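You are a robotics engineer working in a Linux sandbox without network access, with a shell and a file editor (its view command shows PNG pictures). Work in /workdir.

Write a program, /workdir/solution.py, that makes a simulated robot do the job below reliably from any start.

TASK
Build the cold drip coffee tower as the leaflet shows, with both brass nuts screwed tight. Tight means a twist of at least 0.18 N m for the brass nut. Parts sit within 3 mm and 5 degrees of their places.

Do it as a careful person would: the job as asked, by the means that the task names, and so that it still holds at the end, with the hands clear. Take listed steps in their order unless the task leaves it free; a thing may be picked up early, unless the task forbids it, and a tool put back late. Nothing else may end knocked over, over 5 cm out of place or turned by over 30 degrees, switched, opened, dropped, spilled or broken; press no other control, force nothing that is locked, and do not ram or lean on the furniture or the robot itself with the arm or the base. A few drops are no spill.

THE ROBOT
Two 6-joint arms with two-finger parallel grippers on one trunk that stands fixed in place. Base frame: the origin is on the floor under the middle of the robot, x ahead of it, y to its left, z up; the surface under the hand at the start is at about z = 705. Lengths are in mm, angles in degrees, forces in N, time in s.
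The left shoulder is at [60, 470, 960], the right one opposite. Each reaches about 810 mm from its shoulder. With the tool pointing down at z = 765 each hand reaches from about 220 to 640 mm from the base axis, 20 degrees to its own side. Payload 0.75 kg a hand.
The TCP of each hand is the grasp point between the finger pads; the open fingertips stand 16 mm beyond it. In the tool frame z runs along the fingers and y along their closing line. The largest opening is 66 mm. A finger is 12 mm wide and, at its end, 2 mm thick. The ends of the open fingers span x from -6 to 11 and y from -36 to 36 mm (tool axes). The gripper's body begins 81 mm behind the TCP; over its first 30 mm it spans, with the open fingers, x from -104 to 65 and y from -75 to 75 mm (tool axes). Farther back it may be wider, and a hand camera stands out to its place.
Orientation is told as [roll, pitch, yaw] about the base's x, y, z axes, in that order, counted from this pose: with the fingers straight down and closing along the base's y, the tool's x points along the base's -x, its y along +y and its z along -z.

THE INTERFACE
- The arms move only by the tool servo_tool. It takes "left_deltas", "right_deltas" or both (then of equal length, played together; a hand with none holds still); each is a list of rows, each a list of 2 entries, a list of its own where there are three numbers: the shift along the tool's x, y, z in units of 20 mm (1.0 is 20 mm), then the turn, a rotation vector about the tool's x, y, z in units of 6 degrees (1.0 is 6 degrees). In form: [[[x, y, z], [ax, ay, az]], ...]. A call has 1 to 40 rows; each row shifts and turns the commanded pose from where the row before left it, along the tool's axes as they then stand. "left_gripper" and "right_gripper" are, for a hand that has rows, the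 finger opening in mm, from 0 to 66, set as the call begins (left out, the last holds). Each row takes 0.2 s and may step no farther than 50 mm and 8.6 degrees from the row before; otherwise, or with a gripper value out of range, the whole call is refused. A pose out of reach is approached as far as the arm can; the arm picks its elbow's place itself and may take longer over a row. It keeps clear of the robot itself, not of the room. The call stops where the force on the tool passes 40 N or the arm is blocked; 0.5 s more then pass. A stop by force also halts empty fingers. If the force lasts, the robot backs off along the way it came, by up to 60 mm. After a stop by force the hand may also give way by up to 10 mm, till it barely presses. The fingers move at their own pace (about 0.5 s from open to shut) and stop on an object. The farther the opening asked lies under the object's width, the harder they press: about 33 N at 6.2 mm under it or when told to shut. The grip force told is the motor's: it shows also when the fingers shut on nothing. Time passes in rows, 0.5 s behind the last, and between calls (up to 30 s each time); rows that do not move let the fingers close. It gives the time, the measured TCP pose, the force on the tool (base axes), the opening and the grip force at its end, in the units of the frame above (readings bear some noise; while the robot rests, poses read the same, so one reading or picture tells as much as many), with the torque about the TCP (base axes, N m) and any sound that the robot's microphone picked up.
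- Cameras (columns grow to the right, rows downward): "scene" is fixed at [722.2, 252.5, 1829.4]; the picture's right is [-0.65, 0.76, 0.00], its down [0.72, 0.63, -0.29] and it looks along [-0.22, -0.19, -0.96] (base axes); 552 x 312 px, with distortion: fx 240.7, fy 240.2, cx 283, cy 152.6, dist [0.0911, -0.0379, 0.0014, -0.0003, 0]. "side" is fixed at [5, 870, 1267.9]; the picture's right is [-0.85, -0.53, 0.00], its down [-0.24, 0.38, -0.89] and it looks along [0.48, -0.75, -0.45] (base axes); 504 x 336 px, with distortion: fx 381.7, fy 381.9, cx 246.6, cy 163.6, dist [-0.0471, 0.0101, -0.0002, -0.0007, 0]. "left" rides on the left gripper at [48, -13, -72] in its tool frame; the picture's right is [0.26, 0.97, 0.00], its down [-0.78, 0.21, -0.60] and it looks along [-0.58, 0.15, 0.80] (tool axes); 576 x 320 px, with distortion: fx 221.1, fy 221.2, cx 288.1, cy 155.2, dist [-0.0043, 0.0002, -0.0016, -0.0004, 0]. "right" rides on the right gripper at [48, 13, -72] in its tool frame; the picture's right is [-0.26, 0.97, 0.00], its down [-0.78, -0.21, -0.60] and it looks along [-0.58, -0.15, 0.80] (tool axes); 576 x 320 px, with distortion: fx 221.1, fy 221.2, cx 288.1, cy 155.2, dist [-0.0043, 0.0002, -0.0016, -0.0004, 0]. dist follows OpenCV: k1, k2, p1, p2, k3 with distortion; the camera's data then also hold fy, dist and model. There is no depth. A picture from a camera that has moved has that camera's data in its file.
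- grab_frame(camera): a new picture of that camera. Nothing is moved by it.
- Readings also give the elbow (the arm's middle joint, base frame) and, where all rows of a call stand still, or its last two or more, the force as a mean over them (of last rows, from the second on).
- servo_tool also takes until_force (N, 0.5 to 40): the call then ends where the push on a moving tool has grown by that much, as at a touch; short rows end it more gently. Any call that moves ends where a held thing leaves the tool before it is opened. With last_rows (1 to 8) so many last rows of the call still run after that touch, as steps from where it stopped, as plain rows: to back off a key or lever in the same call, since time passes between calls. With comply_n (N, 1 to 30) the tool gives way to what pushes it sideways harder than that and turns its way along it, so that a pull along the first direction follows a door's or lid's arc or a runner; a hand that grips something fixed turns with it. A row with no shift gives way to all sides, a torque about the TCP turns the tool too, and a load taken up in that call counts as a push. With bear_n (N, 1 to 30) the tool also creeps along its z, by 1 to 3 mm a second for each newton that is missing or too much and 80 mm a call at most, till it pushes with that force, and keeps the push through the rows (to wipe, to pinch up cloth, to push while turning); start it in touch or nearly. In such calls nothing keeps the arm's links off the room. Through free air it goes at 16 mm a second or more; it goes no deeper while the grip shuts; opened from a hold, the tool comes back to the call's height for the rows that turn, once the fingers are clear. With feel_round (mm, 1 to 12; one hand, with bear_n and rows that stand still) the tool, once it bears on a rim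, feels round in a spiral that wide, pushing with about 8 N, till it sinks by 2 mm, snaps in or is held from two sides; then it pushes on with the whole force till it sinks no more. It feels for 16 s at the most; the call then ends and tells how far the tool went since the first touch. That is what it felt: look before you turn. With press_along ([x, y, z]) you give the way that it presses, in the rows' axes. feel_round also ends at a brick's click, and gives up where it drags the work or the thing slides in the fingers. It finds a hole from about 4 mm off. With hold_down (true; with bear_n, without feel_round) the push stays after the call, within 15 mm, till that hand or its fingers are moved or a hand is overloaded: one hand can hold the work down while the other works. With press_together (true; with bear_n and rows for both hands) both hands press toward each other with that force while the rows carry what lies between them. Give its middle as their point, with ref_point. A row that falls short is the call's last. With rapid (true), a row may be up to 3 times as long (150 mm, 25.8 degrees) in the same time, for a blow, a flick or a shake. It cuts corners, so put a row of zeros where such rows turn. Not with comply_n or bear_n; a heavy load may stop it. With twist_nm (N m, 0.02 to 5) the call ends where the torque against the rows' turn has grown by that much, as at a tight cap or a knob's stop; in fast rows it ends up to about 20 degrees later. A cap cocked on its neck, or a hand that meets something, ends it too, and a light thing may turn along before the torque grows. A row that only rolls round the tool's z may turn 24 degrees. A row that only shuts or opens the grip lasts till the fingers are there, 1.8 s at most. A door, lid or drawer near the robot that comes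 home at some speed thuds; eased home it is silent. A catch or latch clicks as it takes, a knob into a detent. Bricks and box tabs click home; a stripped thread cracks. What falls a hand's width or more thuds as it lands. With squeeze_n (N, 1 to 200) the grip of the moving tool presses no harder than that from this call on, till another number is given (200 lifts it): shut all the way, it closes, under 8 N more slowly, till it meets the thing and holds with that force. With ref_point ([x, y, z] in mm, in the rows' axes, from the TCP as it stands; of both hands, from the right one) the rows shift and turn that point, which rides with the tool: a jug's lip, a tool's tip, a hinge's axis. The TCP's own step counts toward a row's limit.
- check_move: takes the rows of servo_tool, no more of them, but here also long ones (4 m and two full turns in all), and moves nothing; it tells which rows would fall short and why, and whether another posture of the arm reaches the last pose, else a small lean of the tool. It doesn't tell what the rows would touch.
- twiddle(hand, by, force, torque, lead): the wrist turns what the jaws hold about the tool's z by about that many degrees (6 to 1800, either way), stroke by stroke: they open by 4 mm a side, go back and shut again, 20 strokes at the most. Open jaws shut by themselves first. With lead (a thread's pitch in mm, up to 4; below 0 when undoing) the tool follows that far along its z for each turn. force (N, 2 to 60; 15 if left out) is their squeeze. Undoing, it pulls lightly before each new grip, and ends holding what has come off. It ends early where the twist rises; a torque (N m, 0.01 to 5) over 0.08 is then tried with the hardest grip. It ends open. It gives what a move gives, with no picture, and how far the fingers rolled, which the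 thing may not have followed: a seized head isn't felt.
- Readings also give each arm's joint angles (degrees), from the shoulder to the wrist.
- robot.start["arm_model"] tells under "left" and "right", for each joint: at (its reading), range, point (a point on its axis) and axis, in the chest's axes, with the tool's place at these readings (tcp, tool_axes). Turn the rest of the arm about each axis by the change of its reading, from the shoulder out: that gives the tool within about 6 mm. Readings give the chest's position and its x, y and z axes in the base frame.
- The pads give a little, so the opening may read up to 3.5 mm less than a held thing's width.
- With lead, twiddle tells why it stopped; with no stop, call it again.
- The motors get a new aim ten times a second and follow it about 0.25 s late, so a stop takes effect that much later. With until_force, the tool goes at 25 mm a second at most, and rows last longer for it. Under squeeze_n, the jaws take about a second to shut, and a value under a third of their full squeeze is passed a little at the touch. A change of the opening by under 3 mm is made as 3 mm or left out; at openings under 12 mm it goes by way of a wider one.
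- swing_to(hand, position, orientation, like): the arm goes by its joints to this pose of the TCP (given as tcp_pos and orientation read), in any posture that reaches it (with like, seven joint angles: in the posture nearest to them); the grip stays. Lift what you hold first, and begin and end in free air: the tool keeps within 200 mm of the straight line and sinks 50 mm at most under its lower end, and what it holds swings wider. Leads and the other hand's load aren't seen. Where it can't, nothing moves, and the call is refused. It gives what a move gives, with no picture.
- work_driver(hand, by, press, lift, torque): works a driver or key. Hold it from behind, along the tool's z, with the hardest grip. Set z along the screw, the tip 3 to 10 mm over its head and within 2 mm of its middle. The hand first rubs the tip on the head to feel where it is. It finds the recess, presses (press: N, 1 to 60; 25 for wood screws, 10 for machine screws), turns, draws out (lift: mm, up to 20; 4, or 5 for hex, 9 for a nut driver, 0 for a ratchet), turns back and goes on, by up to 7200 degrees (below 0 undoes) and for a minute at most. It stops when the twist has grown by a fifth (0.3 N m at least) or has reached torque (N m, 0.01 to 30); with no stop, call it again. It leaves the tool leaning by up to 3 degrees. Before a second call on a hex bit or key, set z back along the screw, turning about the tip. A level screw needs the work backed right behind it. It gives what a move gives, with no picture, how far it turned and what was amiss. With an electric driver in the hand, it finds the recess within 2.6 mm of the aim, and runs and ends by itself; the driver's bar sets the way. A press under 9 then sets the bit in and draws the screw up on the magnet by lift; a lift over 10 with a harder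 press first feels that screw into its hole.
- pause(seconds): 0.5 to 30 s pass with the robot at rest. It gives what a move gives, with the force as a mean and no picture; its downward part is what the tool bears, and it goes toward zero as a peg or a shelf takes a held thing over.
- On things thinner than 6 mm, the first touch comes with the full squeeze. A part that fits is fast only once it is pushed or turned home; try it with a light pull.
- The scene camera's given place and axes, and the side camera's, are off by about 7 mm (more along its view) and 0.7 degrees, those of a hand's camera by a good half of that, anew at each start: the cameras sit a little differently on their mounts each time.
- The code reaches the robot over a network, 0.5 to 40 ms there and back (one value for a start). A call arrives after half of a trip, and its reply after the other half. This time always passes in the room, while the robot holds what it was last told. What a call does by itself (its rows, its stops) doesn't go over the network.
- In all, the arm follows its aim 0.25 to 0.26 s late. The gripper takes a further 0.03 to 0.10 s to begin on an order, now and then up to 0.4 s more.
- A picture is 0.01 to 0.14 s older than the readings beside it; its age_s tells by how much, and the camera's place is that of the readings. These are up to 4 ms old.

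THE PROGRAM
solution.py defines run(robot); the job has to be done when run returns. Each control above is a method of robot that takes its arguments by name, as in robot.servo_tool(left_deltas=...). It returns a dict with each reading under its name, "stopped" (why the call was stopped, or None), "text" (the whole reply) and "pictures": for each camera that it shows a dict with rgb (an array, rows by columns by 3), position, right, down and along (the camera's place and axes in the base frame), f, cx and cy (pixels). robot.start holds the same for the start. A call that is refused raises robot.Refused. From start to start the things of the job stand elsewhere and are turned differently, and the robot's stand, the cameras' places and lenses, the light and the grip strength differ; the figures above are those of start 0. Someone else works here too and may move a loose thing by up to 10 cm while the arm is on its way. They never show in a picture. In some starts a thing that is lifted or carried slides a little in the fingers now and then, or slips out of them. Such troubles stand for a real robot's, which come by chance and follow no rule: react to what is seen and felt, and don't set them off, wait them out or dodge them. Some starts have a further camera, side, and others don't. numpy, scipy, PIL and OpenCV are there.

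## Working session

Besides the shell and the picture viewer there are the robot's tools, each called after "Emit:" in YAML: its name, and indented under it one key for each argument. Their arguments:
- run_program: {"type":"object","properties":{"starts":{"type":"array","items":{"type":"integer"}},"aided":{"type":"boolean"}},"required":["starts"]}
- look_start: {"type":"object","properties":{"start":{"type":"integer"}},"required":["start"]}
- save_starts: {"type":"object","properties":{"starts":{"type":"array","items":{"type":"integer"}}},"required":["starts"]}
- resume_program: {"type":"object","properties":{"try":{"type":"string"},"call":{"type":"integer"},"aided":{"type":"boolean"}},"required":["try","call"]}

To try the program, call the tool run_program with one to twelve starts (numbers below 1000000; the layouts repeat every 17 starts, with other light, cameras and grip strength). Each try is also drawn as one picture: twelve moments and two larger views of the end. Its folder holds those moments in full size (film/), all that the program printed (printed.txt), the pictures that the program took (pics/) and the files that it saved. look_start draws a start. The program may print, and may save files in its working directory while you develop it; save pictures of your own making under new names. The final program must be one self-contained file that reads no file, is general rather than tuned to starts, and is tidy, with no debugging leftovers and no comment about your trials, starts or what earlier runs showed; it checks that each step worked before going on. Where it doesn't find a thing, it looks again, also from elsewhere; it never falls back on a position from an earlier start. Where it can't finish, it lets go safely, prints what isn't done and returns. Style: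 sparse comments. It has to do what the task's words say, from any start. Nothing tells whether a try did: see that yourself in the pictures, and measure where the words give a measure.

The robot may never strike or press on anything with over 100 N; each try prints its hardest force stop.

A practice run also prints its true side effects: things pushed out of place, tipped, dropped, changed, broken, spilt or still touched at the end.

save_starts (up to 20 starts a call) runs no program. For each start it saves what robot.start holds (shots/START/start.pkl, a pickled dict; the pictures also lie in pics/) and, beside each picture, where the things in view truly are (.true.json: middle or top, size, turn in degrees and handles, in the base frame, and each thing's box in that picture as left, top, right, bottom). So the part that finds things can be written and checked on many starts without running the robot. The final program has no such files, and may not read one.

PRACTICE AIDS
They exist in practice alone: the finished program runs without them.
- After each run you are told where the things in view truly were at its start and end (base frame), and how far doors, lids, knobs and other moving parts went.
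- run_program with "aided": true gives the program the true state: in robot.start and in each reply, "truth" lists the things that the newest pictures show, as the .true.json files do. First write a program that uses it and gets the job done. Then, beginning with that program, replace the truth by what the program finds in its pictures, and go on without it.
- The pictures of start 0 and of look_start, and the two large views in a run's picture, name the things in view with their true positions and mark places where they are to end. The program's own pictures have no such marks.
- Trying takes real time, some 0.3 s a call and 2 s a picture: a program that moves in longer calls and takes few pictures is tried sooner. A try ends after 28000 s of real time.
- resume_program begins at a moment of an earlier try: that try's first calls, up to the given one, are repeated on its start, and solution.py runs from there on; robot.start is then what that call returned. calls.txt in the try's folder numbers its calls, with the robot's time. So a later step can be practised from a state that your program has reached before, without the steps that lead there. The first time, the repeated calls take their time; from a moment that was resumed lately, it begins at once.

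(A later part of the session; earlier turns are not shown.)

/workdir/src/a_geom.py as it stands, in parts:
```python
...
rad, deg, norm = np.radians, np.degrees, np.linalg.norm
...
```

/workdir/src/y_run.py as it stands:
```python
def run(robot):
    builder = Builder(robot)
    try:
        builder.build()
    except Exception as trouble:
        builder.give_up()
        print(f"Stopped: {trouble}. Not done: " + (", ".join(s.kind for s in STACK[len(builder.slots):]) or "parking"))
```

Emit:
run_program:
  starts: [102,103,104,105,106,107,108,109,110,111]
  aided: false

```text
start 102: the program ran to its end; ended at 1342 s after 789 calls; force stops 0; side effects: none; picture: runs/039_start102/film.png
truly, at the start (base frame, mm): amber jar middle [630.0, 236.0, 745.0], turned -84.0 degrees; jar strainer middle [486.0, 442.0, 719.0], turned 34.0 degrees; grounds cup middle [365.0, 391.0, 746.0], turned 162.0 degrees; stemmed filter middle [335.0, 285.0, 747.0], turned -166.0 degrees; drip spreader middle [513.0, 351.0, 721.0], turned 73.0 degrees; water tank middle [642.0, 139.0, 742.0], turned 143.0 degrees; needle valve middle [348.0, -260.0, 764.0], turned -88.0 degrees; tank lid middle [329.0, -336.0, 721.0], turned 145.0 degrees; tower shelf middle [594.0, -335.0, 719.0], turned -93.0 degrees; brass sleeve middle [433.0, -248.0, 756.0], turned -88.0 degrees; tower shelf middle [513.0, -330.0, 719.0], turned -88.0 degrees; brass sleeve middle [436.0, -363.0, 756.0], turned -88.0 degrees; brass nut middle [611.0, -189.0, 713.0], turned -128.0 degrees; brass nut middle [392.0, -417.0, 722.0], turned 147.0 degrees; drip tower base middle [522.0, -10.0, 817.0], turned -90.0 degrees; glassware board middle [497.0, 305.0, 709.0], turned -90.0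 degrees
truly, at the end (base frame, mm): amber jar middle [344.0, -12.0, 757.0], turned -86.0 degrees; jar strainer middle [343.0, -11.0, 789.0], turned -23.0 degrees; grounds cup middle [343.0, -11.0, 836.0], turned -152.0 degrees; stemmed filter middle [343.0, -12.0, 857.0], turned -168.0 degrees; drip spreader middle [343.0, -11.0, 869.0], turned 116.0 degrees; water tank middle [343.0, -11.0, 937.0], turned 111.0 degrees; needle valve middle [343.0, -11.0, 946.0], turned -55.0 degrees; tank lid middle [343.0, -11.0, 975.0], turned 135.0 degrees; tower shelf middle [344.0, -12.0, 909.0], turned -92.0 degrees; brass sleeve middle [342.0, -86.0, 862.0], turned -93.0 degrees; tower shelf middle [343.0, -11.0, 815.0], turned -91.0 degrees; brass sleeve middle [346.0, 63.0, 862.0], turned -75.0 degrees; brass nut middle [342.0, -86.0, 922.0], turned -162.0 degrees; brass nut middle [346.0, 64.0, 922.0], turned 70.0 degrees; teal gym shorts middle [420.0, -683.0, 740.0], its own corners (two of the hem, then the upper outer ends) [[469.0, -694.0, 706.0], [464.0, -577.0, 706.0], [353.0, -564.0, 710.0], [330.0, -712.0, 707.0]], the middle of its top edge [399.0, -606.0, 706.0], 18% lying open; tower parts board middle [475.0, -332.0, 719.0], turned -88.0 degrees
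truly, parts that move: coffee mill crank turns from 0 (shut) to 360 (open) degrees: 0 at the start, 0 to 0 on the way, 0 at the end

start 103: the program ran to its end; ended at 1368 s after 827 calls; force stops 0; side effects: none; picture: runs/039_start103/film.png
truly, at the start (base frame, mm): amber jar middle [536.0, 46.0, 736.0], turned 78.0 degrees; jar strainer middle [406.0, 375.0, 722.0], turned -144.0 degrees; grounds cup middle [540.0, 251.0, 746.0], turned 167.0 degrees; stemmed filter middle [513.0, 395.0, 743.0], turned -175.0 degrees; drip spreader middle [240.0, 325.0, 721.0], turned 104.0 degrees; water tank middle [384.0, 183.0, 751.0], turned -140.0 degrees; needle valve middle [258.0, -295.0, 764.0], turned -87.0 degrees; tank lid middle [231.0, -393.0, 721.0], turned 9.0 degrees; tower shelf middle [531.0, -446.0, 719.0], turned -88.0 degrees; brass sleeve middle [342.0, -281.0, 756.0], turned -87.0 degrees; tower shelf middle [416.0, -448.0, 719.0], turned -88.0 degrees; brass sleeve middle [348.0, -396.0, 756.0], turned -87.0 degrees; brass nut middle [444.0, -282.0, 722.0], turned 176.0 degrees; brass nut middle [351.0, -478.0, 722.0], turned -129.0 degrees; drip tower base middle [422.0, -60.0, 817.0], turned -90.0 degrees; tower parts board middle [386.0, -364.0, 719.0], turned -87.0 degrees
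truly, at the end (base frame, mm): amber jar middle [352.0, -26.0, 757.0], turned 108.0 degrees; jar strainer middle [352.0, -26.0, 789.0], turned -174.0 degrees; grounds cup middle [352.0, -26.0, 836.0], turned -142.0 degrees; stemmed filter middle [352.0, -25.0, 857.0], turned 125.0 degrees; drip spreader middle [351.0, -26.0, 869.0], turned -107.0 degrees; water tank middle [352.0, -25.0, 937.0], turned -125.0 degrees; needle valve middle [352.0, -25.0, 946.0], turned -147.0 degrees; tank lid middle [353.0, -25.0, 975.0], turned -98.0 degrees; tower shelf middle [352.0, -25.0, 815.0], turned 90.0 degrees; brass sleeve middle [351.0, 50.0, 862.0], turned -95.0 degrees; tower shelf middle [352.0, -25.0, 909.0], turned -90.0 degrees; brass sleeve middle [352.0, -100.0, 862.0], turned -117.0 degrees; brass nut middle [351.0, 50.0, 922.0], turned 169.0 degrees; brass nut middle [352.0, -100.0, 922.0], turned 163.0 degrees; teal gym shorts middle [320.0, -733.0, 740.0], its own corners (two of the hem, then the upper outer ends) [[369.0, -744.0, 706.0], [364.0, -627.0, 706.0], [253.0, -614.0, 710.0], [230.0, -762.0, 707.0]], the middle of its top edge [299.0, -656.0, 706.0], 18% lying open; tower parts board middle [387.0, -364.0, 719.0], turned -87.0 degrees
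truly, parts that move: coffee mill crank turns from 0 (shut) to 360 (open) degrees: 0 at the start, 0 to 0 on the way, 0 at the end

start 104: the program ran to its end; ended at 1582 s after 886 calls; force stops 0; side effects: none; picture: runs/039_start104/film.png
truly, at the start (base frame, mm): amber jar middle [485.0, 198.0, 740.0], turned -35.0 degrees; jar strainer middle [501.0, 457.0, 722.0], turned 79.0 degrees; grounds cup middle [614.0, 337.0, 746.0], turned -45.0 degrees; stemmed filter middle [392.0, 327.0, 747.0], turned 28.0 degrees; drip spreader middle [372.0, 454.0, 721.0], turned -26.0 degrees; water tank middle [625.0, 203.0, 742.0], turned -131.0 degrees; needle valve middle [368.0, -204.0, 764.0], turned -91.0 degrees; tank lid middle [339.0, -386.0, 721.0], turned 29.0 degrees; tower shelf middle [617.0, -284.0, 719.0], turned -91.0 degrees; brass sleeve middle [453.0, -196.0, 756.0], turned -91.0 degrees; tower shelf middle [530.0, -282.0, 719.0], turned -91.0 degrees; brass sleeve middle [451.0, -311.0, 756.0], turned -91.0 degrees; brass nut middle [461.0, -385.0, 722.0], turned -179.0 degrees; brass nut middle [639.0, -144.0, 713.0], turned 161.0 degrees; tower parts board middle [492.0, -282.0, 719.0], turned -91.0 degrees; drip tower base middle [522.0, 40.0, 817.0], turned -90.0 degrees
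truly, at the end (base frame, mm): amber jar middle [367.0, -16.0, 757.0], turned -24.0 degrees; jar strainer middle [366.0, -16.0, 789.0], turned 47.0 degrees; grounds cup middle [366.0, -16.0, 836.0], turned -60.0 degrees; stemmed filter middle [365.0, -16.0, 857.0], turned 14.0 degrees; drip spreader middle [366.0, -16.0, 869.0], turned -68.0 degrees; water tank middle [367.0, -15.0, 937.0], turned 174.0 degrees; needle valve middle [367.0, -15.0, 946.0], turned -63.0 degrees; tank lid middle [367.0, -15.0, 975.0], turned 102.0 degrees; tower shelf middle [366.0, -16.0, 815.0], turned -90.0 degrees; brass sleeve middle [366.0, -90.0, 862.0], turned -93.0 degrees; tower shelf middle [367.0, -16.0, 909.0], turned -91.0 degrees; brass sleeve middle [367.0, 60.0, 862.0], turned -75.0 degrees; brass nut middle [367.0, 60.0, 922.0], turned -161.0 degrees; brass nut middle [366.0, -90.0, 922.0], turned 156.0 degrees; teal gym shorts middle [420.0, -633.0, 740.0], its own corners (two of the hem, then the upper outer ends) [[469.0, -644.0, 706.0], [464.0, -527.0, 706.0], [353.0, -514.0, 710.0], [330.0, -662.0, 707.0]], the middle of its top edge [399.0, -556.0, 706.0], 18% lying open; glassware board middle [503.0, 347.0, 709.0], turned -89.0 degrees
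truly, parts that move: coffee mill crank turns from 0 (shut) to 360 (open) degrees: 0 at the start, 0 to 0 on the way, 0 at the end

start 105: the program ran to its end; ended at 1428 s after 842 calls; force stops 0; side effects: none; picture: runs/039_start105/film.png
truly, at the start (base frame, mm): amber jar middle [423.0, 259.0, 745.0], turned 63.0 degrees; jar strainer middle [385.0, 475.0, 722.0], turned 77.0 degrees; grounds cup middle [247.0, 240.0, 746.0], turned 160.0 degrees; stemmed filter middle [350.0, 396.0, 747.0], turned -66.0 degrees; drip spreader middle [221.0, 352.0, 720.0], turned 122.0 degrees; water tank middle [550.0, 81.0, 742.0], turned 4.0 degrees; needle valve middle [272.0, -200.0, 764.0], turned -90.0 degrees; tank lid middle [221.0, -310.0, 720.0], turned 73.0 degrees; tower shelf middle [522.0, -275.0, 719.0], turned -90.0 degrees; brass sleeve middle [357.0, -190.0, 756.0], turned -90.0 degrees; tower shelf middle [435.0, -275.0, 719.0], turned -90.0 degrees; brass sleeve middle [357.0, -305.0, 756.0], turned -90.0 degrees; brass nut middle [288.0, -388.0, 722.0], turned 47.0 degrees; brass nut middle [370.0, -408.0, 715.0], turned -137.0 degrees; tower parts board middle [397.0, -275.0, 719.0], turned -90.0 degrees; drip tower base middle [422.0, 40.0, 817.0], turned -90.0 degrees
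truly, at the end (base frame, mm): amber jar middle [351.0, -19.0, 757.0], turned 61.0 degrees; jar strainer middle [351.0, -18.0, 789.0], turned -67.0 degrees; grounds cup middle [351.0, -19.0, 836.0], turned -79.0 degrees; stemmed filter middle [351.0, -19.0, 857.0], turned -95.0 degrees; drip spreader middle [351.0, -19.0, 869.0], turned -40.0 degrees; water tank middle [351.0, -19.0, 937.0], turned -137.0 degrees; needle valve middle [351.0, -20.0, 946.0], turned -134.0 degrees; tank lid middle [351.0, -19.0, 975.0], turned -38.0 degrees; tower shelf middle [351.0, -19.0, 815.0], turned -90.0 degrees; brass sleeve middle [351.0, 55.0, 862.0], turned -95.0 degrees; tower shelf middle [351.0, -19.0, 909.0], turned -90.0 degrees; brass sleeve middle [352.0, -94.0, 862.0], turned 0.0 degrees; brass nut middle [351.0, 56.0, 922.0], turned 172.0 degrees; brass nut middle [352.0, -94.0, 922.0], turned -47.0 degrees; teal gym shorts middle [320.0, -633.0, 740.0], its own corners (two of the hem, then the upper outer ends) [[369.0, -644.0, 706.0], [364.0, -527.0, 706.0], [253.0, -514.0, 710.0], [230.0, -662.0, 707.0]], the middle of its top edge [299.0, -556.0, 706.0], 18% lying open; coffee mill crank middle [540.0, -687.0, 903.0], turned to 0.0 degrees (shut 0.0, open 360.0)
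truly, parts that move: coffee mill crank turns from 0 (shut) to 360 (open) degrees: 0 at the start, 0 to 0 on the way, 0 at the end

start 106: the program ran to its end; ended at 1271 s after 744 calls; force stops 0; side effects: none; picture: runs/039_start106/film.png
truly, at the start (base frame, mm): amber jar middle [525.0, 240.0, 745.0], turned 107.0 degrees; jar strainer middle [307.0, 481.0, 722.0], turned 101.0 degrees; grounds cup middle [496.0, 377.0, 746.0], turned 59.0 degrees; stemmed filter middle [422.0, 415.0, 747.0], turned -177.0 degrees; drip spreader middle [221.0, 427.0, 720.0], turned 9.0 degrees; water tank middle [400.0, 192.0, 742.0], turned -151.0 degrees; needle valve middle [268.0, -185.0, 764.0], turned -81.0 degrees; tank lid middle [220.0, -252.0, 718.0], turned -167.0 degrees; tower shelf middle [539.0, -185.0, 719.0], turned 124.0 degrees; brass sleeve middle [351.0, -162.0, 756.0], turned -81.0 degrees; tower shelf middle [441.0, -233.0, 719.0], turned -81.0 degrees; brass sleeve middle [369.0, -275.0, 756.0], turned -81.0 degrees; brass nut middle [317.0, -268.0, 722.0], turned 27.0 degrees; brass nut middle [348.0, -411.0, 713.0], turned 178.0 degrees; tower parts board middle [404.0, -239.0, 719.0], turned -81.0 degrees; drip tower base middle [422.0, 40.0, 817.0], turned -90.0 degrees
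truly, at the end (base frame, mm): amber jar middle [346.0, 4.0, 757.0], turned 162.0 degrees; jar strainer middle [346.0, 5.0, 789.0], turned 9.0 degrees; grounds cup middle [345.0, 4.0, 836.0], turned 107.0 degrees; stemmed filter middle [345.0, 5.0, 857.0], turned -131.0 degrees; drip spreader middle [345.0, 4.0, 869.0], turned -162.0 degrees; water tank middle [346.0, 5.0, 937.0], turned -134.0 degrees; needle valve middle [347.0, 5.0, 946.0], turned -126.0 degrees; tank lid middle [346.0, 5.0, 975.0], turned 71.0 degrees; tower shelf middle [346.0, 4.0, 815.0], turned -90.0 degrees; brass sleeve middle [347.0, 79.0, 862.0], turned -95.0 degrees; tower shelf middle [347.0, 4.0, 909.0], turned -90.0 degrees; brass sleeve middle [346.0, -71.0, 862.0], turned -126.0 degrees; brass nut middle [346.0, 79.0, 922.0], turned -7.0 degrees; brass nut middle [346.0, -71.0, 922.0], turned -150.0 degrees; teal gym shorts middle [320.0, -633.0, 740.0], its own corners (two of the hem, then the upper outer ends) [[369.0, -644.0, 706.0], [364.0, -527.0, 706.0], [253.0, -514.0, 710.0], [230.0, -662.0, 707.0]], the middle of its top edge [299.0, -556.0, 706.0], 18% lying open; coffee mill crank middle [540.0, -687.0, 903.0], turned to 0.0 degrees (shut 0.0, open 360.0)
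truly, parts that move: coffee mill crank turns from 0 (shut) to 360 (open) degrees: 0 at the start, 0 to 0 on the way, 0 at the end

start 107: the program ran to its end; ended at 1346 s after 819 calls; force stops 0; side effects: none; picture: runs/039_start107/film.png
truly, at the start (base frame, mm): amber jar middle [469.0, 237.0, 745.0], turned -69.0 degrees; jar strainer middle [438.0, 413.0, 722.0], turned 17.0 degrees; grounds cup middle [601.0, 384.0, 746.0], turned 87.0 degrees; stemmed filter middle [497.0, 323.0, 747.0], turned 164.0 degrees; drip spreader middle [289.0, 340.0, 721.0], turned 27.0 degrees; water tank middle [581.0, 123.0, 742.0], turned -6.0 degrees; needle valve middle [322.0, -250.0, 764.0], turned -90.0 degrees; tank lid middle [288.0, -335.0, 721.0], turned -141.0 degrees; tower shelf middle [595.0, -381.0, 719.0], turned 97.0 degrees; brass sleeve middle [407.0, -240.0, 756.0], turned -90.0 degrees; tower shelf middle [485.0, -325.0, 719.0], turned -90.0 degrees; brass sleeve middle [407.0, -355.0, 756.0], turned -90.0 degrees; brass nut middle [316.0, -430.0, 722.0], turned -131.0 degrees; brass nut middle [364.0, -230.0, 722.0], turned 136.0 degrees; tower parts board middle [447.0, -325.0, 719.0], turned -90.0 degrees; drip tower base middle [472.0, -10.0, 817.0], turned -90.0 degrees
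truly, at the end (base frame, mm): amber jar middle [347.0, -19.0, 757.0], turned -68.0 degrees; jar strainer middle [347.0, -19.0, 789.0], turned -9.0 degrees; grounds cup middle [346.0, -18.0, 836.0], turned 60.0 degrees; stemmed filter middle [345.0, -17.0, 857.0], turned 152.0 degrees; drip spreader middle [346.0, -18.0, 869.0], turned 121.0 degrees; water tank middle [347.0, -18.0, 937.0], turned -52.0 degrees; needle valve middle [348.0, -18.0, 946.0], turned -59.0 degrees; tank lid middle [347.0, -19.0, 975.0], turned -168.0 degrees; tower shelf middle [346.0, -19.0, 815.0], turned -89.0 degrees; brass sleeve middle [348.0, -94.0, 862.0], turned -135.0 degrees; tower shelf middle [347.0, -19.0, 909.0], turned -89.0 degrees; brass sleeve middle [345.0, 56.0, 862.0], turned -2.0 degrees; brass nut middle [346.0, 56.0, 922.0], turned -100.0 degrees; brass nut middle [348.0, -94.0, 922.0], turned -52.0 degrees; teal gym shorts middle [370.0, -683.0, 740.0], its own corners (two of the hem, then the upper outer ends) [[419.0, -694.0, 706.0], [414.0, -577.0, 706.0], [303.0, -564.0, 710.0], [280.0, -712.0, 707.0]], the middle of its top edge [349.0, -606.0, 706.0], 18% lying open; tower parts board middle [447.0, -325.0, 719.0], turned -90.0 degrees
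truly, parts that move: coffee mill crank turns from 0 (shut) to 360 (open) degrees: 0 at the start, 0 to 0 on the way, 0 at the end; coffee mill drawer slides from 0 (shut) to 75 (open) mm: 0 at the start, 0 to 0 on the way, 0 at the end

start 108: the program ran to its end; ended at 1505 s after 878 calls; force stops 0; side effects: none; picture: runs/039_start108/film.png
truly, at the start (base frame, mm): amber jar middle [602.0, 271.0, 736.0], turned -21.0 degrees; jar strainer middle [333.0, 461.0, 722.0], turned 135.0 degrees; grounds cup middle [591.0, 645.0, 732.0], turned 3.0 degrees; stemmed filter middle [260.0, 359.0, 743.0], turned 38.0 degrees; drip spreader middle [295.0, 561.0, 721.0], turned 161.0 degrees; water tank middle [537.0, 406.0, 751.0], turned 119.0 degrees; needle valve middle [321.0, -113.0, 764.0], turned -88.0 degrees; tank lid middle [339.0, -176.0, 721.0], turned -68.0 degrees; tower shelf middle [609.0, -247.0, 719.0], turned 90.0 degrees; brass sleeve middle [405.0, -99.0, 756.0], turned -88.0 degrees; tower shelf middle [486.0, -181.0, 719.0], turned -88.0 degrees; brass sleeve middle [410.0, -214.0, 756.0], turned -88.0 degrees; brass nut middle [542.0, -45.0, 715.0], turned 90.0 degrees; brass nut middle [300.0, -277.0, 722.0], turned -48.0 degrees; drip tower base middle [472.0, 140.0, 817.0], turned -90.0 degrees; glassware board middle [447.0, 455.0, 709.0], turned -90.0 degrees
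truly, at the end (base frame, mm): amber jar middle [358.0, 62.0, 757.0], turned 21.0 degrees; jar strainer middle [358.0, 63.0, 789.0], turned -169.0 degrees; grounds cup middle [359.0, 63.0, 836.0], turned 85.0 degrees; stemmed filter middle [358.0, 62.0, 857.0], turned -162.0 degrees; drip spreader middle [359.0, 62.0, 869.0], turned 68.0 degrees; water tank middle [358.0, 63.0, 937.0], turned 39.0 degrees; needle valve middle [358.0, 63.0, 946.0], turned -151.0 degrees; tank lid middle [358.0, 62.0, 975.0], turned -98.0 degrees; tower shelf middle [358.0, 63.0, 909.0], turned 87.0 degrees; brass sleeve middle [354.0, -11.0, 862.0], turned -89.0 degrees; tower shelf middle [359.0, 63.0, 815.0], turned -94.0 degrees; brass sleeve middle [363.0, 138.0, 862.0], turned -44.0 degrees; brass nut middle [353.0, -11.0, 922.0], turned 54.0 degrees; brass nut middle [363.0, 138.0, 922.0], turned -155.0 degrees; teal gym shorts middle [370.0, -533.0, 740.0], its own corners (two of the hem, then the upper outer ends) [[419.0, -544.0, 706.0], [414.0, -427.0, 706.0], [303.0, -414.0, 710.0], [280.0, -562.0, 707.0]], the middle of its top edge [349.0, -456.0, 706.0], 18% lying open; coffee mill crank middle [590.0, -587.0, 903.0], turned to 0.0 degrees (shut 0.0, open 360.0)
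truly, parts that move: coffee mill crank turns from 0 (shut) to 360 (open) degrees: 0 at the start, 0 to 0 on the way, 0 at the end; coffee mill drawer slides from 0 (shut) to 75 (open) mm: 0 at the start, 0 to 0 on the way, 0 at the end

start 109: the program ran to its end; ended at 1398 s after 815 calls; force stops 0; side effects: none; picture: runs/039_start109/film.png
truly, at the start (base frame, mm): amber jar middle [535.0, 241.0, 745.0], turned 21.0 degrees; jar strainer middle [363.0, 335.0, 722.0], turned 67.0 degrees; grounds cup middle [260.0, 394.0, 737.0], turned 146.0 degrees; stemmed filter middle [491.0, 445.0, 743.0], turned -64.0 degrees; drip spreader middle [266.0, 258.0, 719.0], turned -72.0 degrees; water tank middle [596.0, 51.0, 742.0], turned 94.0 degrees; needle valve middle [322.0, -250.0, 764.0], turned -90.0 degrees; tank lid middle [400.0, -421.0, 721.0], turned 90.0 degrees; tower shelf middle [572.0, -325.0, 719.0], turned -90.0 degrees; brass sleeve middle [407.0, -240.0, 756.0], turned -90.0 degrees; tower shelf middle [485.0, -325.0, 719.0], turned -90.0 degrees; brass sleeve middle [407.0, -355.0, 756.0], turned -90.0 degrees; brass nut middle [422.0, -285.0, 722.0], turned 14.0 degrees; brass nut middle [265.0, -375.0, 715.0], turned 141.0 degrees; tower parts board middle [447.0, -325.0, 719.0], turned -90.0 degrees; drip tower base middle [472.0, -10.0, 817.0], turned -90.0 degrees
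truly, at the end (base frame, mm): amber jar middle [344.0, -10.0, 757.0], turned 24.0 degrees; jar strainer middle [344.0, -10.0, 789.0], turned 23.0 degrees; grounds cup middle [344.0, -9.0, 836.0], turned 43.0 degrees; stemmed filter middle [344.0, -9.0, 857.0], turned -120.0 degrees; drip spreader middle [344.0, -9.0, 869.0], turned 106.0 degrees; water tank middle [345.0, -10.0, 937.0], turned 73.0 degrees; needle valve middle [345.0, -10.0, 946.0], turned -150.0 degrees; tank lid middle [345.0, -10.0, 975.0], turned -175.0 degrees; tower shelf middle [344.0, -10.0, 815.0], turned -90.0 degrees; brass sleeve middle [344.0, 65.0, 862.0], turned -90.0 degrees; tower shelf middle [344.0, -10.0, 909.0], turned -90.0 degrees; brass sleeve middle [345.0, -85.0, 862.0], turned -72.0 degrees; brass nut middle [343.0, 65.0, 922.0], turned -86.0 degrees; brass nut middle [344.0, -85.0, 922.0], turned -49.0 degrees; teal gym shorts middle [370.0, -683.0, 740.0], its own corners (two of the hem, then the upper outer ends) [[419.0, -694.0, 706.0], [414.0, -577.0, 706.0], [303.0, -564.0, 710.0], [280.0, -712.0, 707.0]], the middle of its top edge [349.0, -606.0, 706.0], 18% lying open; tower parts board middle [447.0, -325.0, 719.0], turned -90.0 degrees
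truly, parts that move: coffee mill crank turns from 0 (shut) to 360 (open) degrees: 0 at the start, 0 to 0 on the way, 0 at the end; coffee mill drawer slides from 0 (shut) to 75 (open) mm: 0 at the start, 0 to 0 on the way, 0 at the end

start 110: the program ran to its end; ended at 1336 s after 791 calls; force stops 0; side effects: none; picture: runs/039_start110/film.png
truly, at the start (base frame, mm): amber jar middle [580.0, 207.0, 740.0], turned 123.0 degrees; jar strainer middle [475.0, 451.0, 722.0], turned -172.0 degrees; grounds cup middle [306.0, 547.0, 732.0], turned -2.0 degrees; stemmed filter middle [301.0, 335.0, 747.0], turned -109.0 degrees; drip spreader middle [382.0, 389.0, 721.0], turned -78.0 degrees; water tank middle [471.0, 257.0, 751.0], turned -93.0 degrees; needle valve middle [304.0, -206.0, 764.0], turned -84.0 degrees; tank lid middle [302.0, -139.0, 717.0], turned -31.0 degrees; tower shelf middle [560.0, -257.0, 719.0], turned -84.0 degrees; brass sleeve middle [388.0, -188.0, 756.0], turned -84.0 degrees; tower shelf middle [474.0, -265.0, 719.0], turned -84.0 degrees; brass sleeve middle [399.0, -303.0, 756.0], turned -84.0 degrees; brass nut middle [353.0, -370.0, 722.0], turned -41.0 degrees; brass nut middle [404.0, -359.0, 722.0], turned -84.0 degrees; tower parts board middle [436.0, -269.0, 719.0], turned -84.0 degrees; drip tower base middle [472.0, 40.0, 817.0], turned -90.0 degrees
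truly, at the end (base frame, mm): amber jar middle [355.0, 3.0, 757.0], turned 128.0 degrees; jar strainer middle [355.0, 3.0, 789.0], turned 156.0 degrees; grounds cup middle [355.0, 4.0, 836.0], turned -101.0 degrees; stemmed filter middle [354.0, 5.0, 857.0], turned -41.0 degrees; drip spreader middle [354.0, 4.0, 869.0], turned -103.0 degrees; water tank middle [355.0, 3.0, 937.0], turned -96.0 degrees; needle valve middle [355.0, 3.0, 946.0], turned -101.0 degrees; tank lid middle [355.0, 3.0, 975.0], turned -57.0 degrees; tower shelf middle [355.0, 4.0, 909.0], turned -93.0 degrees; brass sleeve middle [352.0, -71.0, 862.0], turned -86.0 degrees; tower shelf middle [355.0, 4.0, 815.0], turned -93.0 degrees; brass sleeve middle [359.0, 79.0, 862.0], turned -88.0 degrees; brass nut middle [352.0, -72.0, 922.0], turned 31.0 degrees; brass nut middle [359.0, 78.0, 922.0], turned -26.0 degrees; teal gym shorts middle [370.0, -633.0, 740.0], its own corners (two of the hem, then the upper outer ends) [[419.0, -644.0, 706.0], [414.0, -527.0, 706.0], [303.0, -514.0, 710.0], [280.0, -662.0, 707.0]], the middle of its top edge [349.0, -556.0, 706.0], 18% lying open; glassware board middle [437.0, 358.0, 709.0], turned -90.0 degrees
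truly, parts that move: coffee mill crank turns from 0 (shut) to 360 (open) degrees: 0 at the start, 0 to 0 on the way, 0 at the end

start 111: the program ran to its end; ended at 1449 s after 843 calls; force stops 0; side effects: none; picture: runs/039_start111/film.png
truly, at the start (base frame, mm): amber jar middle [669.0, 200.0, 745.0], turned -139.0 degrees; jar strainer middle [377.0, 217.0, 722.0], turned -178.0 degrees; grounds cup middle [537.0, 388.0, 746.0], turned -84.0 degrees; stemmed filter middle [358.0, 347.0, 743.0], turned -179.0 degrees; drip spreader middle [396.0, 414.0, 721.0], turned 178.0 degrees; water tank middle [508.0, 140.0, 740.0], turned 144.0 degrees; needle valve middle [423.0, -264.0, 764.0], turned -89.0 degrees; tank lid middle [376.0, -368.0, 720.0], turned 154.0 degrees; tower shelf middle [724.0, -379.0, 719.0], turned 104.0 degrees; brass sleeve middle [508.0, -252.0, 756.0], turned -89.0 degrees; tower shelf middle [588.0, -335.0, 719.0], turned -89.0 degrees; brass sleeve middle [510.0, -367.0, 756.0], turned -89.0 degrees; brass nut middle [432.0, -434.0, 722.0], turned -172.0 degrees; brass nut middle [527.0, -457.0, 722.0], turned 100.0 degrees; drip tower base middle [572.0, -10.0, 817.0], turned -90.0 degrees; tower parts board middle [550.0, -336.0, 719.0], turned -89.0 degrees
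truly, at the end (base frame, mm): amber jar middle [420.0, -18.0, 757.0], turned -114.0 degrees; jar strainer middle [420.0, -18.0, 789.0], turned 177.0 degrees; grounds cup middle [420.0, -18.0, 836.0], turned -119.0 degrees; stemmed filter middle [421.0, -17.0, 857.0], turned -60.0 degrees; drip spreader middle [421.0, -17.0, 869.0], turned 175.0 degrees; water tank middle [419.0, -18.0, 937.0], turned -126.0 degrees; needle valve middle [419.0, -18.0, 946.0], turned -93.0 degrees; tank lid middle [418.0, -18.0, 975.0], turned 36.0 degrees; tower shelf middle [419.0, -18.0, 909.0], turned -94.0 degrees; brass sleeve middle [414.0, -93.0, 862.0], turned -95.0 degrees; tower shelf middle [420.0, -18.0, 815.0], turned -94.0 degrees; brass sleeve middle [424.0, 57.0, 862.0], turned -18.0 degrees; brass nut middle [425.0, 57.0, 922.0], turned 175.0 degrees; brass nut middle [415.0, -93.0, 922.0], turned 101.0 degrees; teal gym shorts middle [470.0, -683.0, 740.0], its own corners (two of the hem, then the upper outer ends) [[519.0, -694.0, 706.0], [514.0, -577.0, 706.0], [403.0, -564.0, 710.0], [380.0, -712.0, 707.0]], the middle of its top edge [449.0, -606.0, 706.0], 18% lying open
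truly, parts that move: coffee mill crank turns from 0 (shut) to 360 (open) degrees: 0 at the start, 0 to 0 on the way, 0 at the end; coffee mill drawer slides from 0 (shut) to 75 (open) mm: 0 at the start, 0 to 0 on the way, 0 at the end
```

```bash
cd /workdir && cmp solution.py sol_039.py && echo same; for d in runs/039_*; do echo "$d: printed=$(wc -c < $d/printed.txt) calls=$(wc -l < $d/calls.txt)"; cat $d/printed.txt; done; ls runs/039_start102 runs/039_start102/film; head -5 runs/039_start102/calls.txt
```

```text
same
runs/039_start102: printed=0 calls=789
runs/039_start103: printed=0 calls=827
runs/039_start104: printed=0 calls=886
runs/039_start105: printed=0 calls=842
runs/039_start106: printed=0 calls=744
runs/039_start107: printed=0 calls=819
runs/039_start108: printed=0 calls=878
runs/039_start109: printed=0 calls=815
runs/039_start110: printed=0 calls=791
runs/039_start111: printed=0 calls=843
runs/039_start102:
calls.txt
film
film.png
pics
printed.txt
solution.py

runs/039_start102/film:
00_0s.png
01_40s.png
02_83s.png
03_162s.png
04_238s.png
05_345s.png
06_436s.png
07_607s.png
08_839s.png
09_1032s.png
10_1210s.png
11_1342s.png
1 0.8 s swing_to
2 5.9 s servo_tool
3 6.7 s swing_to
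4 7.4 s swing_to
5 11.9 s servo_tool
```

View /workdir/runs/039_start104/film.png

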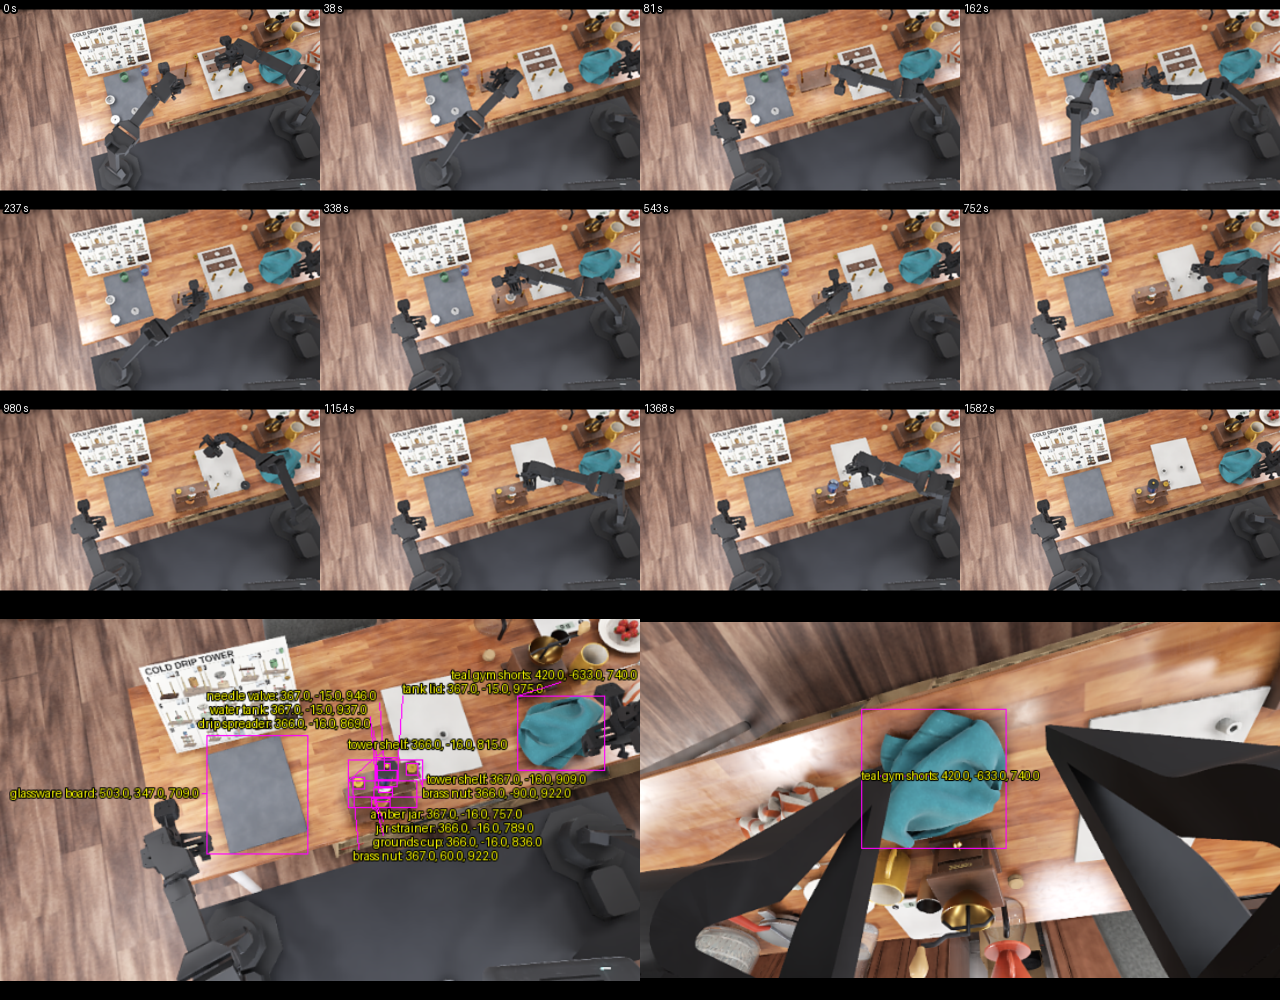

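```bash
cd /workdir && cat runs/039_*/calls.txt | sed 's/^[0-9]* [0-9.]* s //' | sort | uniq -c | sort -rn | head -20; ls runs/039_start104/pics | head -3; cat $(ls runs/039_start104/pics/*.json | sed -n 30p) | head -c 900; echo; cat tools/clean_views.py | head -40
```

```text
   5529 servo_tool
   2383 grab_frame
    322 swing_to
000_left.json
000_left.png
000_right.json
{"position": [379.8, -37.8, 803.2], "right": [-0.1885, 0.9633, 0.1912], "down": [-0.073, -0.2079, 0.9754], "along": [0.9793, 0.1699, 0.1096], "f": 221.1, "cx": 288.1, "cy": 155.2, "fy": 221.2, "dist": [-0.0043, 0.0002, -0.0016, -0.0004, 0], "model": "radial", "age_s": 0.029}
import json
def clean_cell(run,start):
    S=pickle.load(open(f'/workdir/shots/{start}/start.pkl','rb'));r=Recorder.__new__(Recorder);r.__dict__.update(start=S)
    return Builder(r)
def clean_views(run,c,lo,hi,opening=66):
    V=[]
    for f in sorted(glob.glob(f'/workdir/runs/{run}/pics/*.png')):
        n=int(os.path.basename(f).split('_')[0])
        if n==0 or not lo<=n<=hi: continue
        p=json.load(open(f[:-4]+'.json'));p['rgb']=cv2.imread(f)[:,:,::-1].copy();a=c.arms['right' in f]
        T=a.stand@inverse(a.told_stand)@camera_pose(p)@inverse(a.told_mount)
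        V.append(View(p,a,a.ik(T),opening));V[-1].n=n
    return V
```

```bash
cd /workdir && python - <<'EOF'
import numpy as np
# true end middles: jar, strainer, cup, filter, spreader, tank, valve, lid | shelves (low, high) | sleeves | nuts | shelf turns
E={102:([(344,-12),(343,-11),(343,-11),(343,-12),(343,-11),(343,-11),(343,-11),(343,-11)],[(343,-11),(344,-12)],[(342,-86),(346,63)],[(342,-86),(346,64)]),
103:([(352,-26),(352,-26),(352,-26),(352,-25),(351,-26),(352,-25),(352,-25),(353,-25)],[(352,-25),(352,-25)],[(352,-100),(351,50)],[(352,-100),(351,50)]),
104:([(367,-16),(366,-16),(366,-16),(365,-16),(366,-16),(367,-15),(367,-15),(367,-15)],[(366,-16),(367,-16)],[(366,-90),(367,60)],[(366,-90),(367,60)]),
105:([(351,-19),(351,-18),(351,-19),(351,-19),(351,-19),(351,-19),(351,-20),(351,-19)],[(351,-19),(351,-19)],[(352,-94),(351,55)],[(352,-94),(351,56)]),
106:([(346,4),(346,5),(345,4),(345,5),(345,4),(346,5),(347,5),(346,5)],[(346,4),(347,4)],[(346,-71),(347,79)],[(346,-71),(346,79)]),
107:([(347,-19),(347,-19),(346,-18),(345,-17),(346,-18),(347,-18),(348,-18),(347,-19)],[(346,-19),(347,-19)],[(348,-94),(345,56)],[(348,-94),(346,56)]),
108:([(358,62),(358,63),(359,63),(358,62),(359,62),(358,63),(358,63),(358,62)],[(359,63),(358,63)],[(354,-11),(363,138)],[(353,-11),(363,138)]),
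109:([(344,-10),(344,-10),(344,-9),(344,-9),(344,-9),(345,-10),(345,-10),(345,-10)],[(344,-10),(344,-10)],[(345,-85),(344,65)],[(344,-85),(343,65)]),
110:([(355,3),(355,3),(355,4),(354,5),(354,4),(355,3),(355,3),(355,3)],[(355,4),(355,4)],[(352,-71),(359,79)],[(352,-72),(359,78)]),
111:([(420,-18),(420,-18),(420,-18),(421,-17),(421,-17),(419,-18),(419,-18),(418,-18)],[(420,-18),(419,-18)],[(414,-93),(424,57)],[(415,-93),(425,57)])}
for s,(a,sh,sl,n) in E.items():
    c=np.mean(n,0);d=np.linalg.norm(np.array(a+sh)-c,axis=1)
    print(s,'max off axis',d.max().round(1),'k',d.argmax(),'sleeve-nut',np.linalg.norm(np.subtract(sl,n),axis=1).max().round(1))
EOF
```

```text
102 max off axis 1.4 k 3 sleeve-nut 1.0
103 max off axis 1.5 k 7 sleeve-nut 0.0
104 max off axis 1.8 k 3 sleeve-nut 0.0
105 max off axis 1.1 k 1 sleeve-nut 1.0
106 max off axis 1.4 k 3 sleeve-nut 1.0
107 max off axis 2.8 k 3 sleeve-nut 1.0
108 max off axis 1.8 k 4 sleeve-nut 1.0
109 max off axis 1.5 k 5 sleeve-nut 1.0
110 max off axis 2.5 k 3 sleeve-nut 1.0
111 max off axis 2.0 k 7 sleeve-nut 1.0
```

```bash
cd /workdir && cat > tools/events.py <<'EOF'
import glob,sys,os,re
for d in sorted(glob.glob(f'/workdir/runs/{sys.argv[1]}_*')):
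    C=[l.split() for l in open(d+'/calls.txt')]
    s=''.join({'servo_tool':'.','grab_frame':'g','swing_to':'S'}.get(c[3],'?') for c in C)
    print(os.path.basename(d),'S',s.count('S'),'g',s.count('g'))
    print('  close anchors',[(m.start()+1,C[m.start()][1]) for m in re.finditer(r'S\.{0,4}S',s) if m.start()>70])
    print('  look rounds  ',[(m.start()+1,C[m.start()][1],m.group().count('g')) for m in re.finditer(r'(\.{1,3}g){4,}',s) if m.start()>60 and 'gg' not in s[m.start()-1:m.end()+1]])
EOF
python tools/events.py 039; sed -n '/def anchor/,/def /p' src/e_arm.py
```

```text
039_start102 S 30 g 230
  close anchors [(90, '205.9'), (149, '313.0'), (184, '393.1'), (297, '566.9'), (442, '805.7'), (694, '1203.7'), (787, '1335.4')]
  look rounds   []
039_start103 S 30 g 241
  close anchors [(81, '185.4'), (151, '304.6'), (197, '391.9'), (313, '569.8'), (480, '841.1'), (745, '1240.0'), (825, '1361.9')]
  look rounds   []
039_start104 S 38 g 256
  close anchors [(81, '185.4'), (143, '295.1'), (187, '387.9'), (287, '543.2'), (436, '788.6'), (542, '949.8'), (572, '1000.0'), (756, '1305.9'), (763, '1320.3'), (822, '1468.7'), (884, '1575.9')]
  look rounds   [(545, '953.4', 7), (575, '1003.5', 7), (766, '1323.8', 9), (825, '1472.0', 9)]
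039_start105 S 32 g 246
  close anchors [(81, '183.6'), (139, '296.4'), (170, '362.3'), (272, '525.5'), (439, '813.8'), (690, '1194.6'), (738, '1284.6'), (840, '1422.1')]
  look rounds   [(694, '1198.7', 7)]
039_start106 S 30 g 214
  close anchors [(81, '183.3'), (141, '297.1'), (182, '389.9'), (284, '550.6'), (413, '759.1'), (673, '1161.0'), (742, '1265.2')]
  look rounds   []
039_start107 S 32 g 233
  close anchors [(81, '182.9'), (146, '294.0'), (183, '357.8'), (294, '526.8'), (385, '674.9'), (481, '834.4'), (753, '1241.7'), (817, '1340.2')]
  look rounds   [(388, '678.3', 8)]
039_start108 S 33 g 262
  close anchors [(164, '355.0'), (233, '484.9'), (271, '554.5'), (387, '734.2'), (540, '980.9'), (836, '1440.3'), (876, '1497.5')]
  look rounds   [(79, '171.7', 4), (90, '212.5', 12), (117, '256.7', 12)]
039_start109 S 33 g 233
  close anchors [(81, '184.8'), (145, '291.2'), (183, '386.6'), (291, '556.1'), (416, '773.4'), (468, '858.0'), (735, '1273.5'), (813, '1391.6')]
  look rounds   [(420, '777.8', 9)]
039_start110 S 30 g 228
  close anchors [(81, '190.2'), (153, '313.2'), (189, '400.8'), (301, '580.9'), (452, '828.8'), (720, '1228.5'), (789, '1330.4')]
  look rounds   []
039_start111 S 34 g 240
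  close anchors [(90, '204.6'), (155, '315.5'), (189, '381.3'), (300, '558.0'), (473, '854.8'), (577, '1019.5'), (770, '1333.4'), (841, '1442.7')]
  look rounds   [(393, '713.0', 8)]
    def anchor(self):
        """Sets the commanded pose anew, to hold the arm where it is."""
        q = self.told - self.lag(self.q, np.zeros(6))
        self.aim, T = self.fk(q), self.as_told(self.q)
        R = T[:3, :3] @ ry(np.pi)
        turns = deg([np.arctan2(R[2, 1], R[2, 2]), -np.arcsin(R[2, 0]), np.arctan2(R[1, 0], R[0, 0])])
        self.call("swing_to", hand=self.name, position=T[:3, 3].tolist(), orientation=turns.tolist(),
                  like=np.insert(deg(q) * self.signs, 2, 0).tolist())

    def astray(self):
```

```bash
cd /workdir && rm -f v/*.png && cat > tools/around.py <<'EOF'
import glob,sys,os,cv2,numpy as np
def strip(run,call,before=2,after=4,w=384):
    d=f'/workdir/runs/{run}'
    G=[int(l.split()[0]) for l in open(d+'/calls.txt') if 'grab_frame' in l]
    F=[f for f in sorted(glob.glob(d+'/pics/*.png')) if not os.path.basename(f).startswith('000')]
    assert len(F)==len(G),(len(F),len(G))
    k=next(i for i,n in enumerate(G) if n>=call)
    ims=[]
    for i in range(k-before,k+after):
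        im=cv2.resize(cv2.imread(F[i]),(w,w*320//576),interpolation=cv2.INTER_AREA)
        cv2.putText(im,f'{run[9:]} c{G[i]} {"L" if "left" in F[i] else "R"}',(4,16),0,.55,(0,255,255),2);ims.append(im)
    return np.hstack(ims)
if __name__=='__main__':
    a=sys.argv[2:];cv2.imwrite(sys.argv[1],np.vstack([strip(r,int(c),2,3) for r,c in zip(a[::2],a[1::2])]))
EOF
python tools/around.py v/a.png 039_start104 545 039_start104 575 039_start104 766 039_start104 825 && python tools/around.py v/b.png 039_start105 694 039_start107 388 039_start109 420 039_start111 393
for x in "104 525 560" "104 560 590" "104 745 780" "104 805 835" "105 675 705" "107 370 400" "109 400 432" "111 375 405"; do set -- $x; echo "== $1"; sed -n "$2,$3p" runs/039_start$1/calls.txt | awk '{printf "%s:%s%s ",$1,substr($4,1,2),$2}'; echo; done
```

```text
== 104
525:se924.6 526:se926.0 527:gr926.0 528:se931.3 529:sw932.0 530:se933.3 531:se938.6 532:se939.4 533:gr939.4 534:se940.5 535:se941.8 536:se942.9 537:se944.2 538:se945.3 539:se946.6 540:se947.8 541:se949.1 542:sw949.8 543:sw950.5 544:se951.8 545:se953.4 546:se954.0 547:se958.2 548:gr958.2 549:se961.7 550:gr961.7 551:se965.7 552:gr965.7 553:se968.3 554:se973.9 555:gr973.9 556:se977.1 557:gr977.1 558:se980.3 559:gr980.3 560:se985.5 
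== 104
560:se985.5 561:se988.8 562:se989.5 563:gr989.5 564:se990.7 565:se992.0 566:se993.1 567:se994.4 568:se995.5 569:se996.8 570:se997.9 571:se999.3 572:sw1000.0 573:sw1000.7 574:se1002.0 575:se1003.5 576:se1004.2 577:se1007.6 578:gr1007.6 579:se1011.0 580:gr1011.1 581:se1015.0 582:gr1015.1 583:se1017.6 584:se1023.8 585:gr1023.8 586:se1027.6 587:gr1027.6 588:se1030.8 589:gr1030.8 590:se1038.3 
== 104
745:gr1289.3 746:gr1289.3 747:se1290.8 748:gr1290.8 749:gr1290.8 750:se1292.7 751:se1294.2 752:gr1294.2 753:gr1294.3 754:se1296.1 755:se1305.2 756:sw1305.9 757:se1312.0 758:sw1312.8 759:se1314.3 760:se1318.8 761:se1319.5 762:gr1319.6 763:sw1320.3 764:sw1321.0 765:se1322.3 766:se1323.8 767:se1324.7 768:se1328.0 769:gr1328.0 770:se1331.4 771:gr1331.4 772:se1334.8 773:gr1334.8 774:se1337.4 775:gr1337.4 776:se1368.1 777:se1372.2 778:gr1372.3 779:se1378.8 780:gr1378.8 
== 104
805:se1447.6 806:gr1447.6 807:gr1447.6 808:se1449.5 809:gr1449.5 810:gr1449.6 811:se1451.3 812:se1452.9 813:gr1452.9 814:gr1452.9 815:se1454.7 816:se1459.6 817:sw1460.3 818:se1462.2 819:se1467.2 820:se1467.9 821:gr1467.9 822:sw1468.7 823:sw1469.4 824:se1470.5 825:se1472.0 826:se1472.7 827:se1478.7 828:gr1478.7 829:se1483.6 830:gr1483.6 831:se1485.5 832:gr1485.5 833:se1488.9 834:gr1488.9 835:se1493.8 
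== 105
675:se1170.7 676:se1172.7 677:se1173.8 678:se1174.9 679:se1176.0 680:se1177.1 681:se1178.3 682:se1179.6 683:gr1179.6 684:se1185.3 685:sw1186.0 686:se1187.3 687:se1193.1 688:se1193.8 689:gr1193.8 690:sw1194.6 691:se1195.7 692:se1197.3 693:sw1198.0 694:se1198.7 695:se1204.3 696:gr1204.3 697:se1208.0 698:gr1208.0 699:se1210.4 700:gr1210.4 701:se1216.3 702:se1219.9 703:gr1219.9 704:se1226.0 705:gr1226.0 
== 107
370:gr650.7 371:gr650.8 372:se652.4 373:se657.6 374:sw658.3 375:se660.7 376:se665.5 377:se666.2 378:gr666.2 379:se668.0 380:se669.4 381:se670.3 382:se671.6 383:se672.8 384:se674.1 385:sw674.9 386:sw675.6 387:se676.8 388:se678.3 389:se679.0 390:se682.1 391:gr682.1 392:se684.8 393:gr684.8 394:se687.3 395:gr687.3 396:se689.7 397:gr689.8 398:se691.2 399:se693.8 400:gr693.8 
== 109
400:gr741.1 401:se743.9 402:se745.5 403:gr745.5 404:gr745.6 405:se747.4 406:se755.6 407:sw756.4 408:se758.5 409:se763.3 410:se764.0 411:gr764.1 412:se765.8 413:se767.2 414:se770.1 415:se772.6 416:sw773.4 417:sw774.1 418:sw774.9 419:se776.2 420:se777.8 421:se779.3 422:se783.8 423:gr783.8 424:se787.1 425:gr787.1 426:se789.4 427:gr789.5 428:se791.9 429:gr791.9 430:se795.7 431:se798.3 432:gr798.4 
== 111
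375:se675.3 376:se684.2 377:se684.9 378:sw685.7 379:se687.9 380:se694.3 381:se695.0 382:gr695.1 383:se696.0 384:se697.4 385:se698.7 386:se700.0 387:se702.4 388:se704.3 389:se706.5 390:se707.8 391:se709.1 392:se710.9 393:se713.0 394:se714.9 395:se718.3 396:gr718.4 397:se723.0 398:gr723.1 399:se727.5 400:gr727.5 401:se729.1 402:gr729.2 403:se730.5 404:se733.6 405:gr733.6 
```

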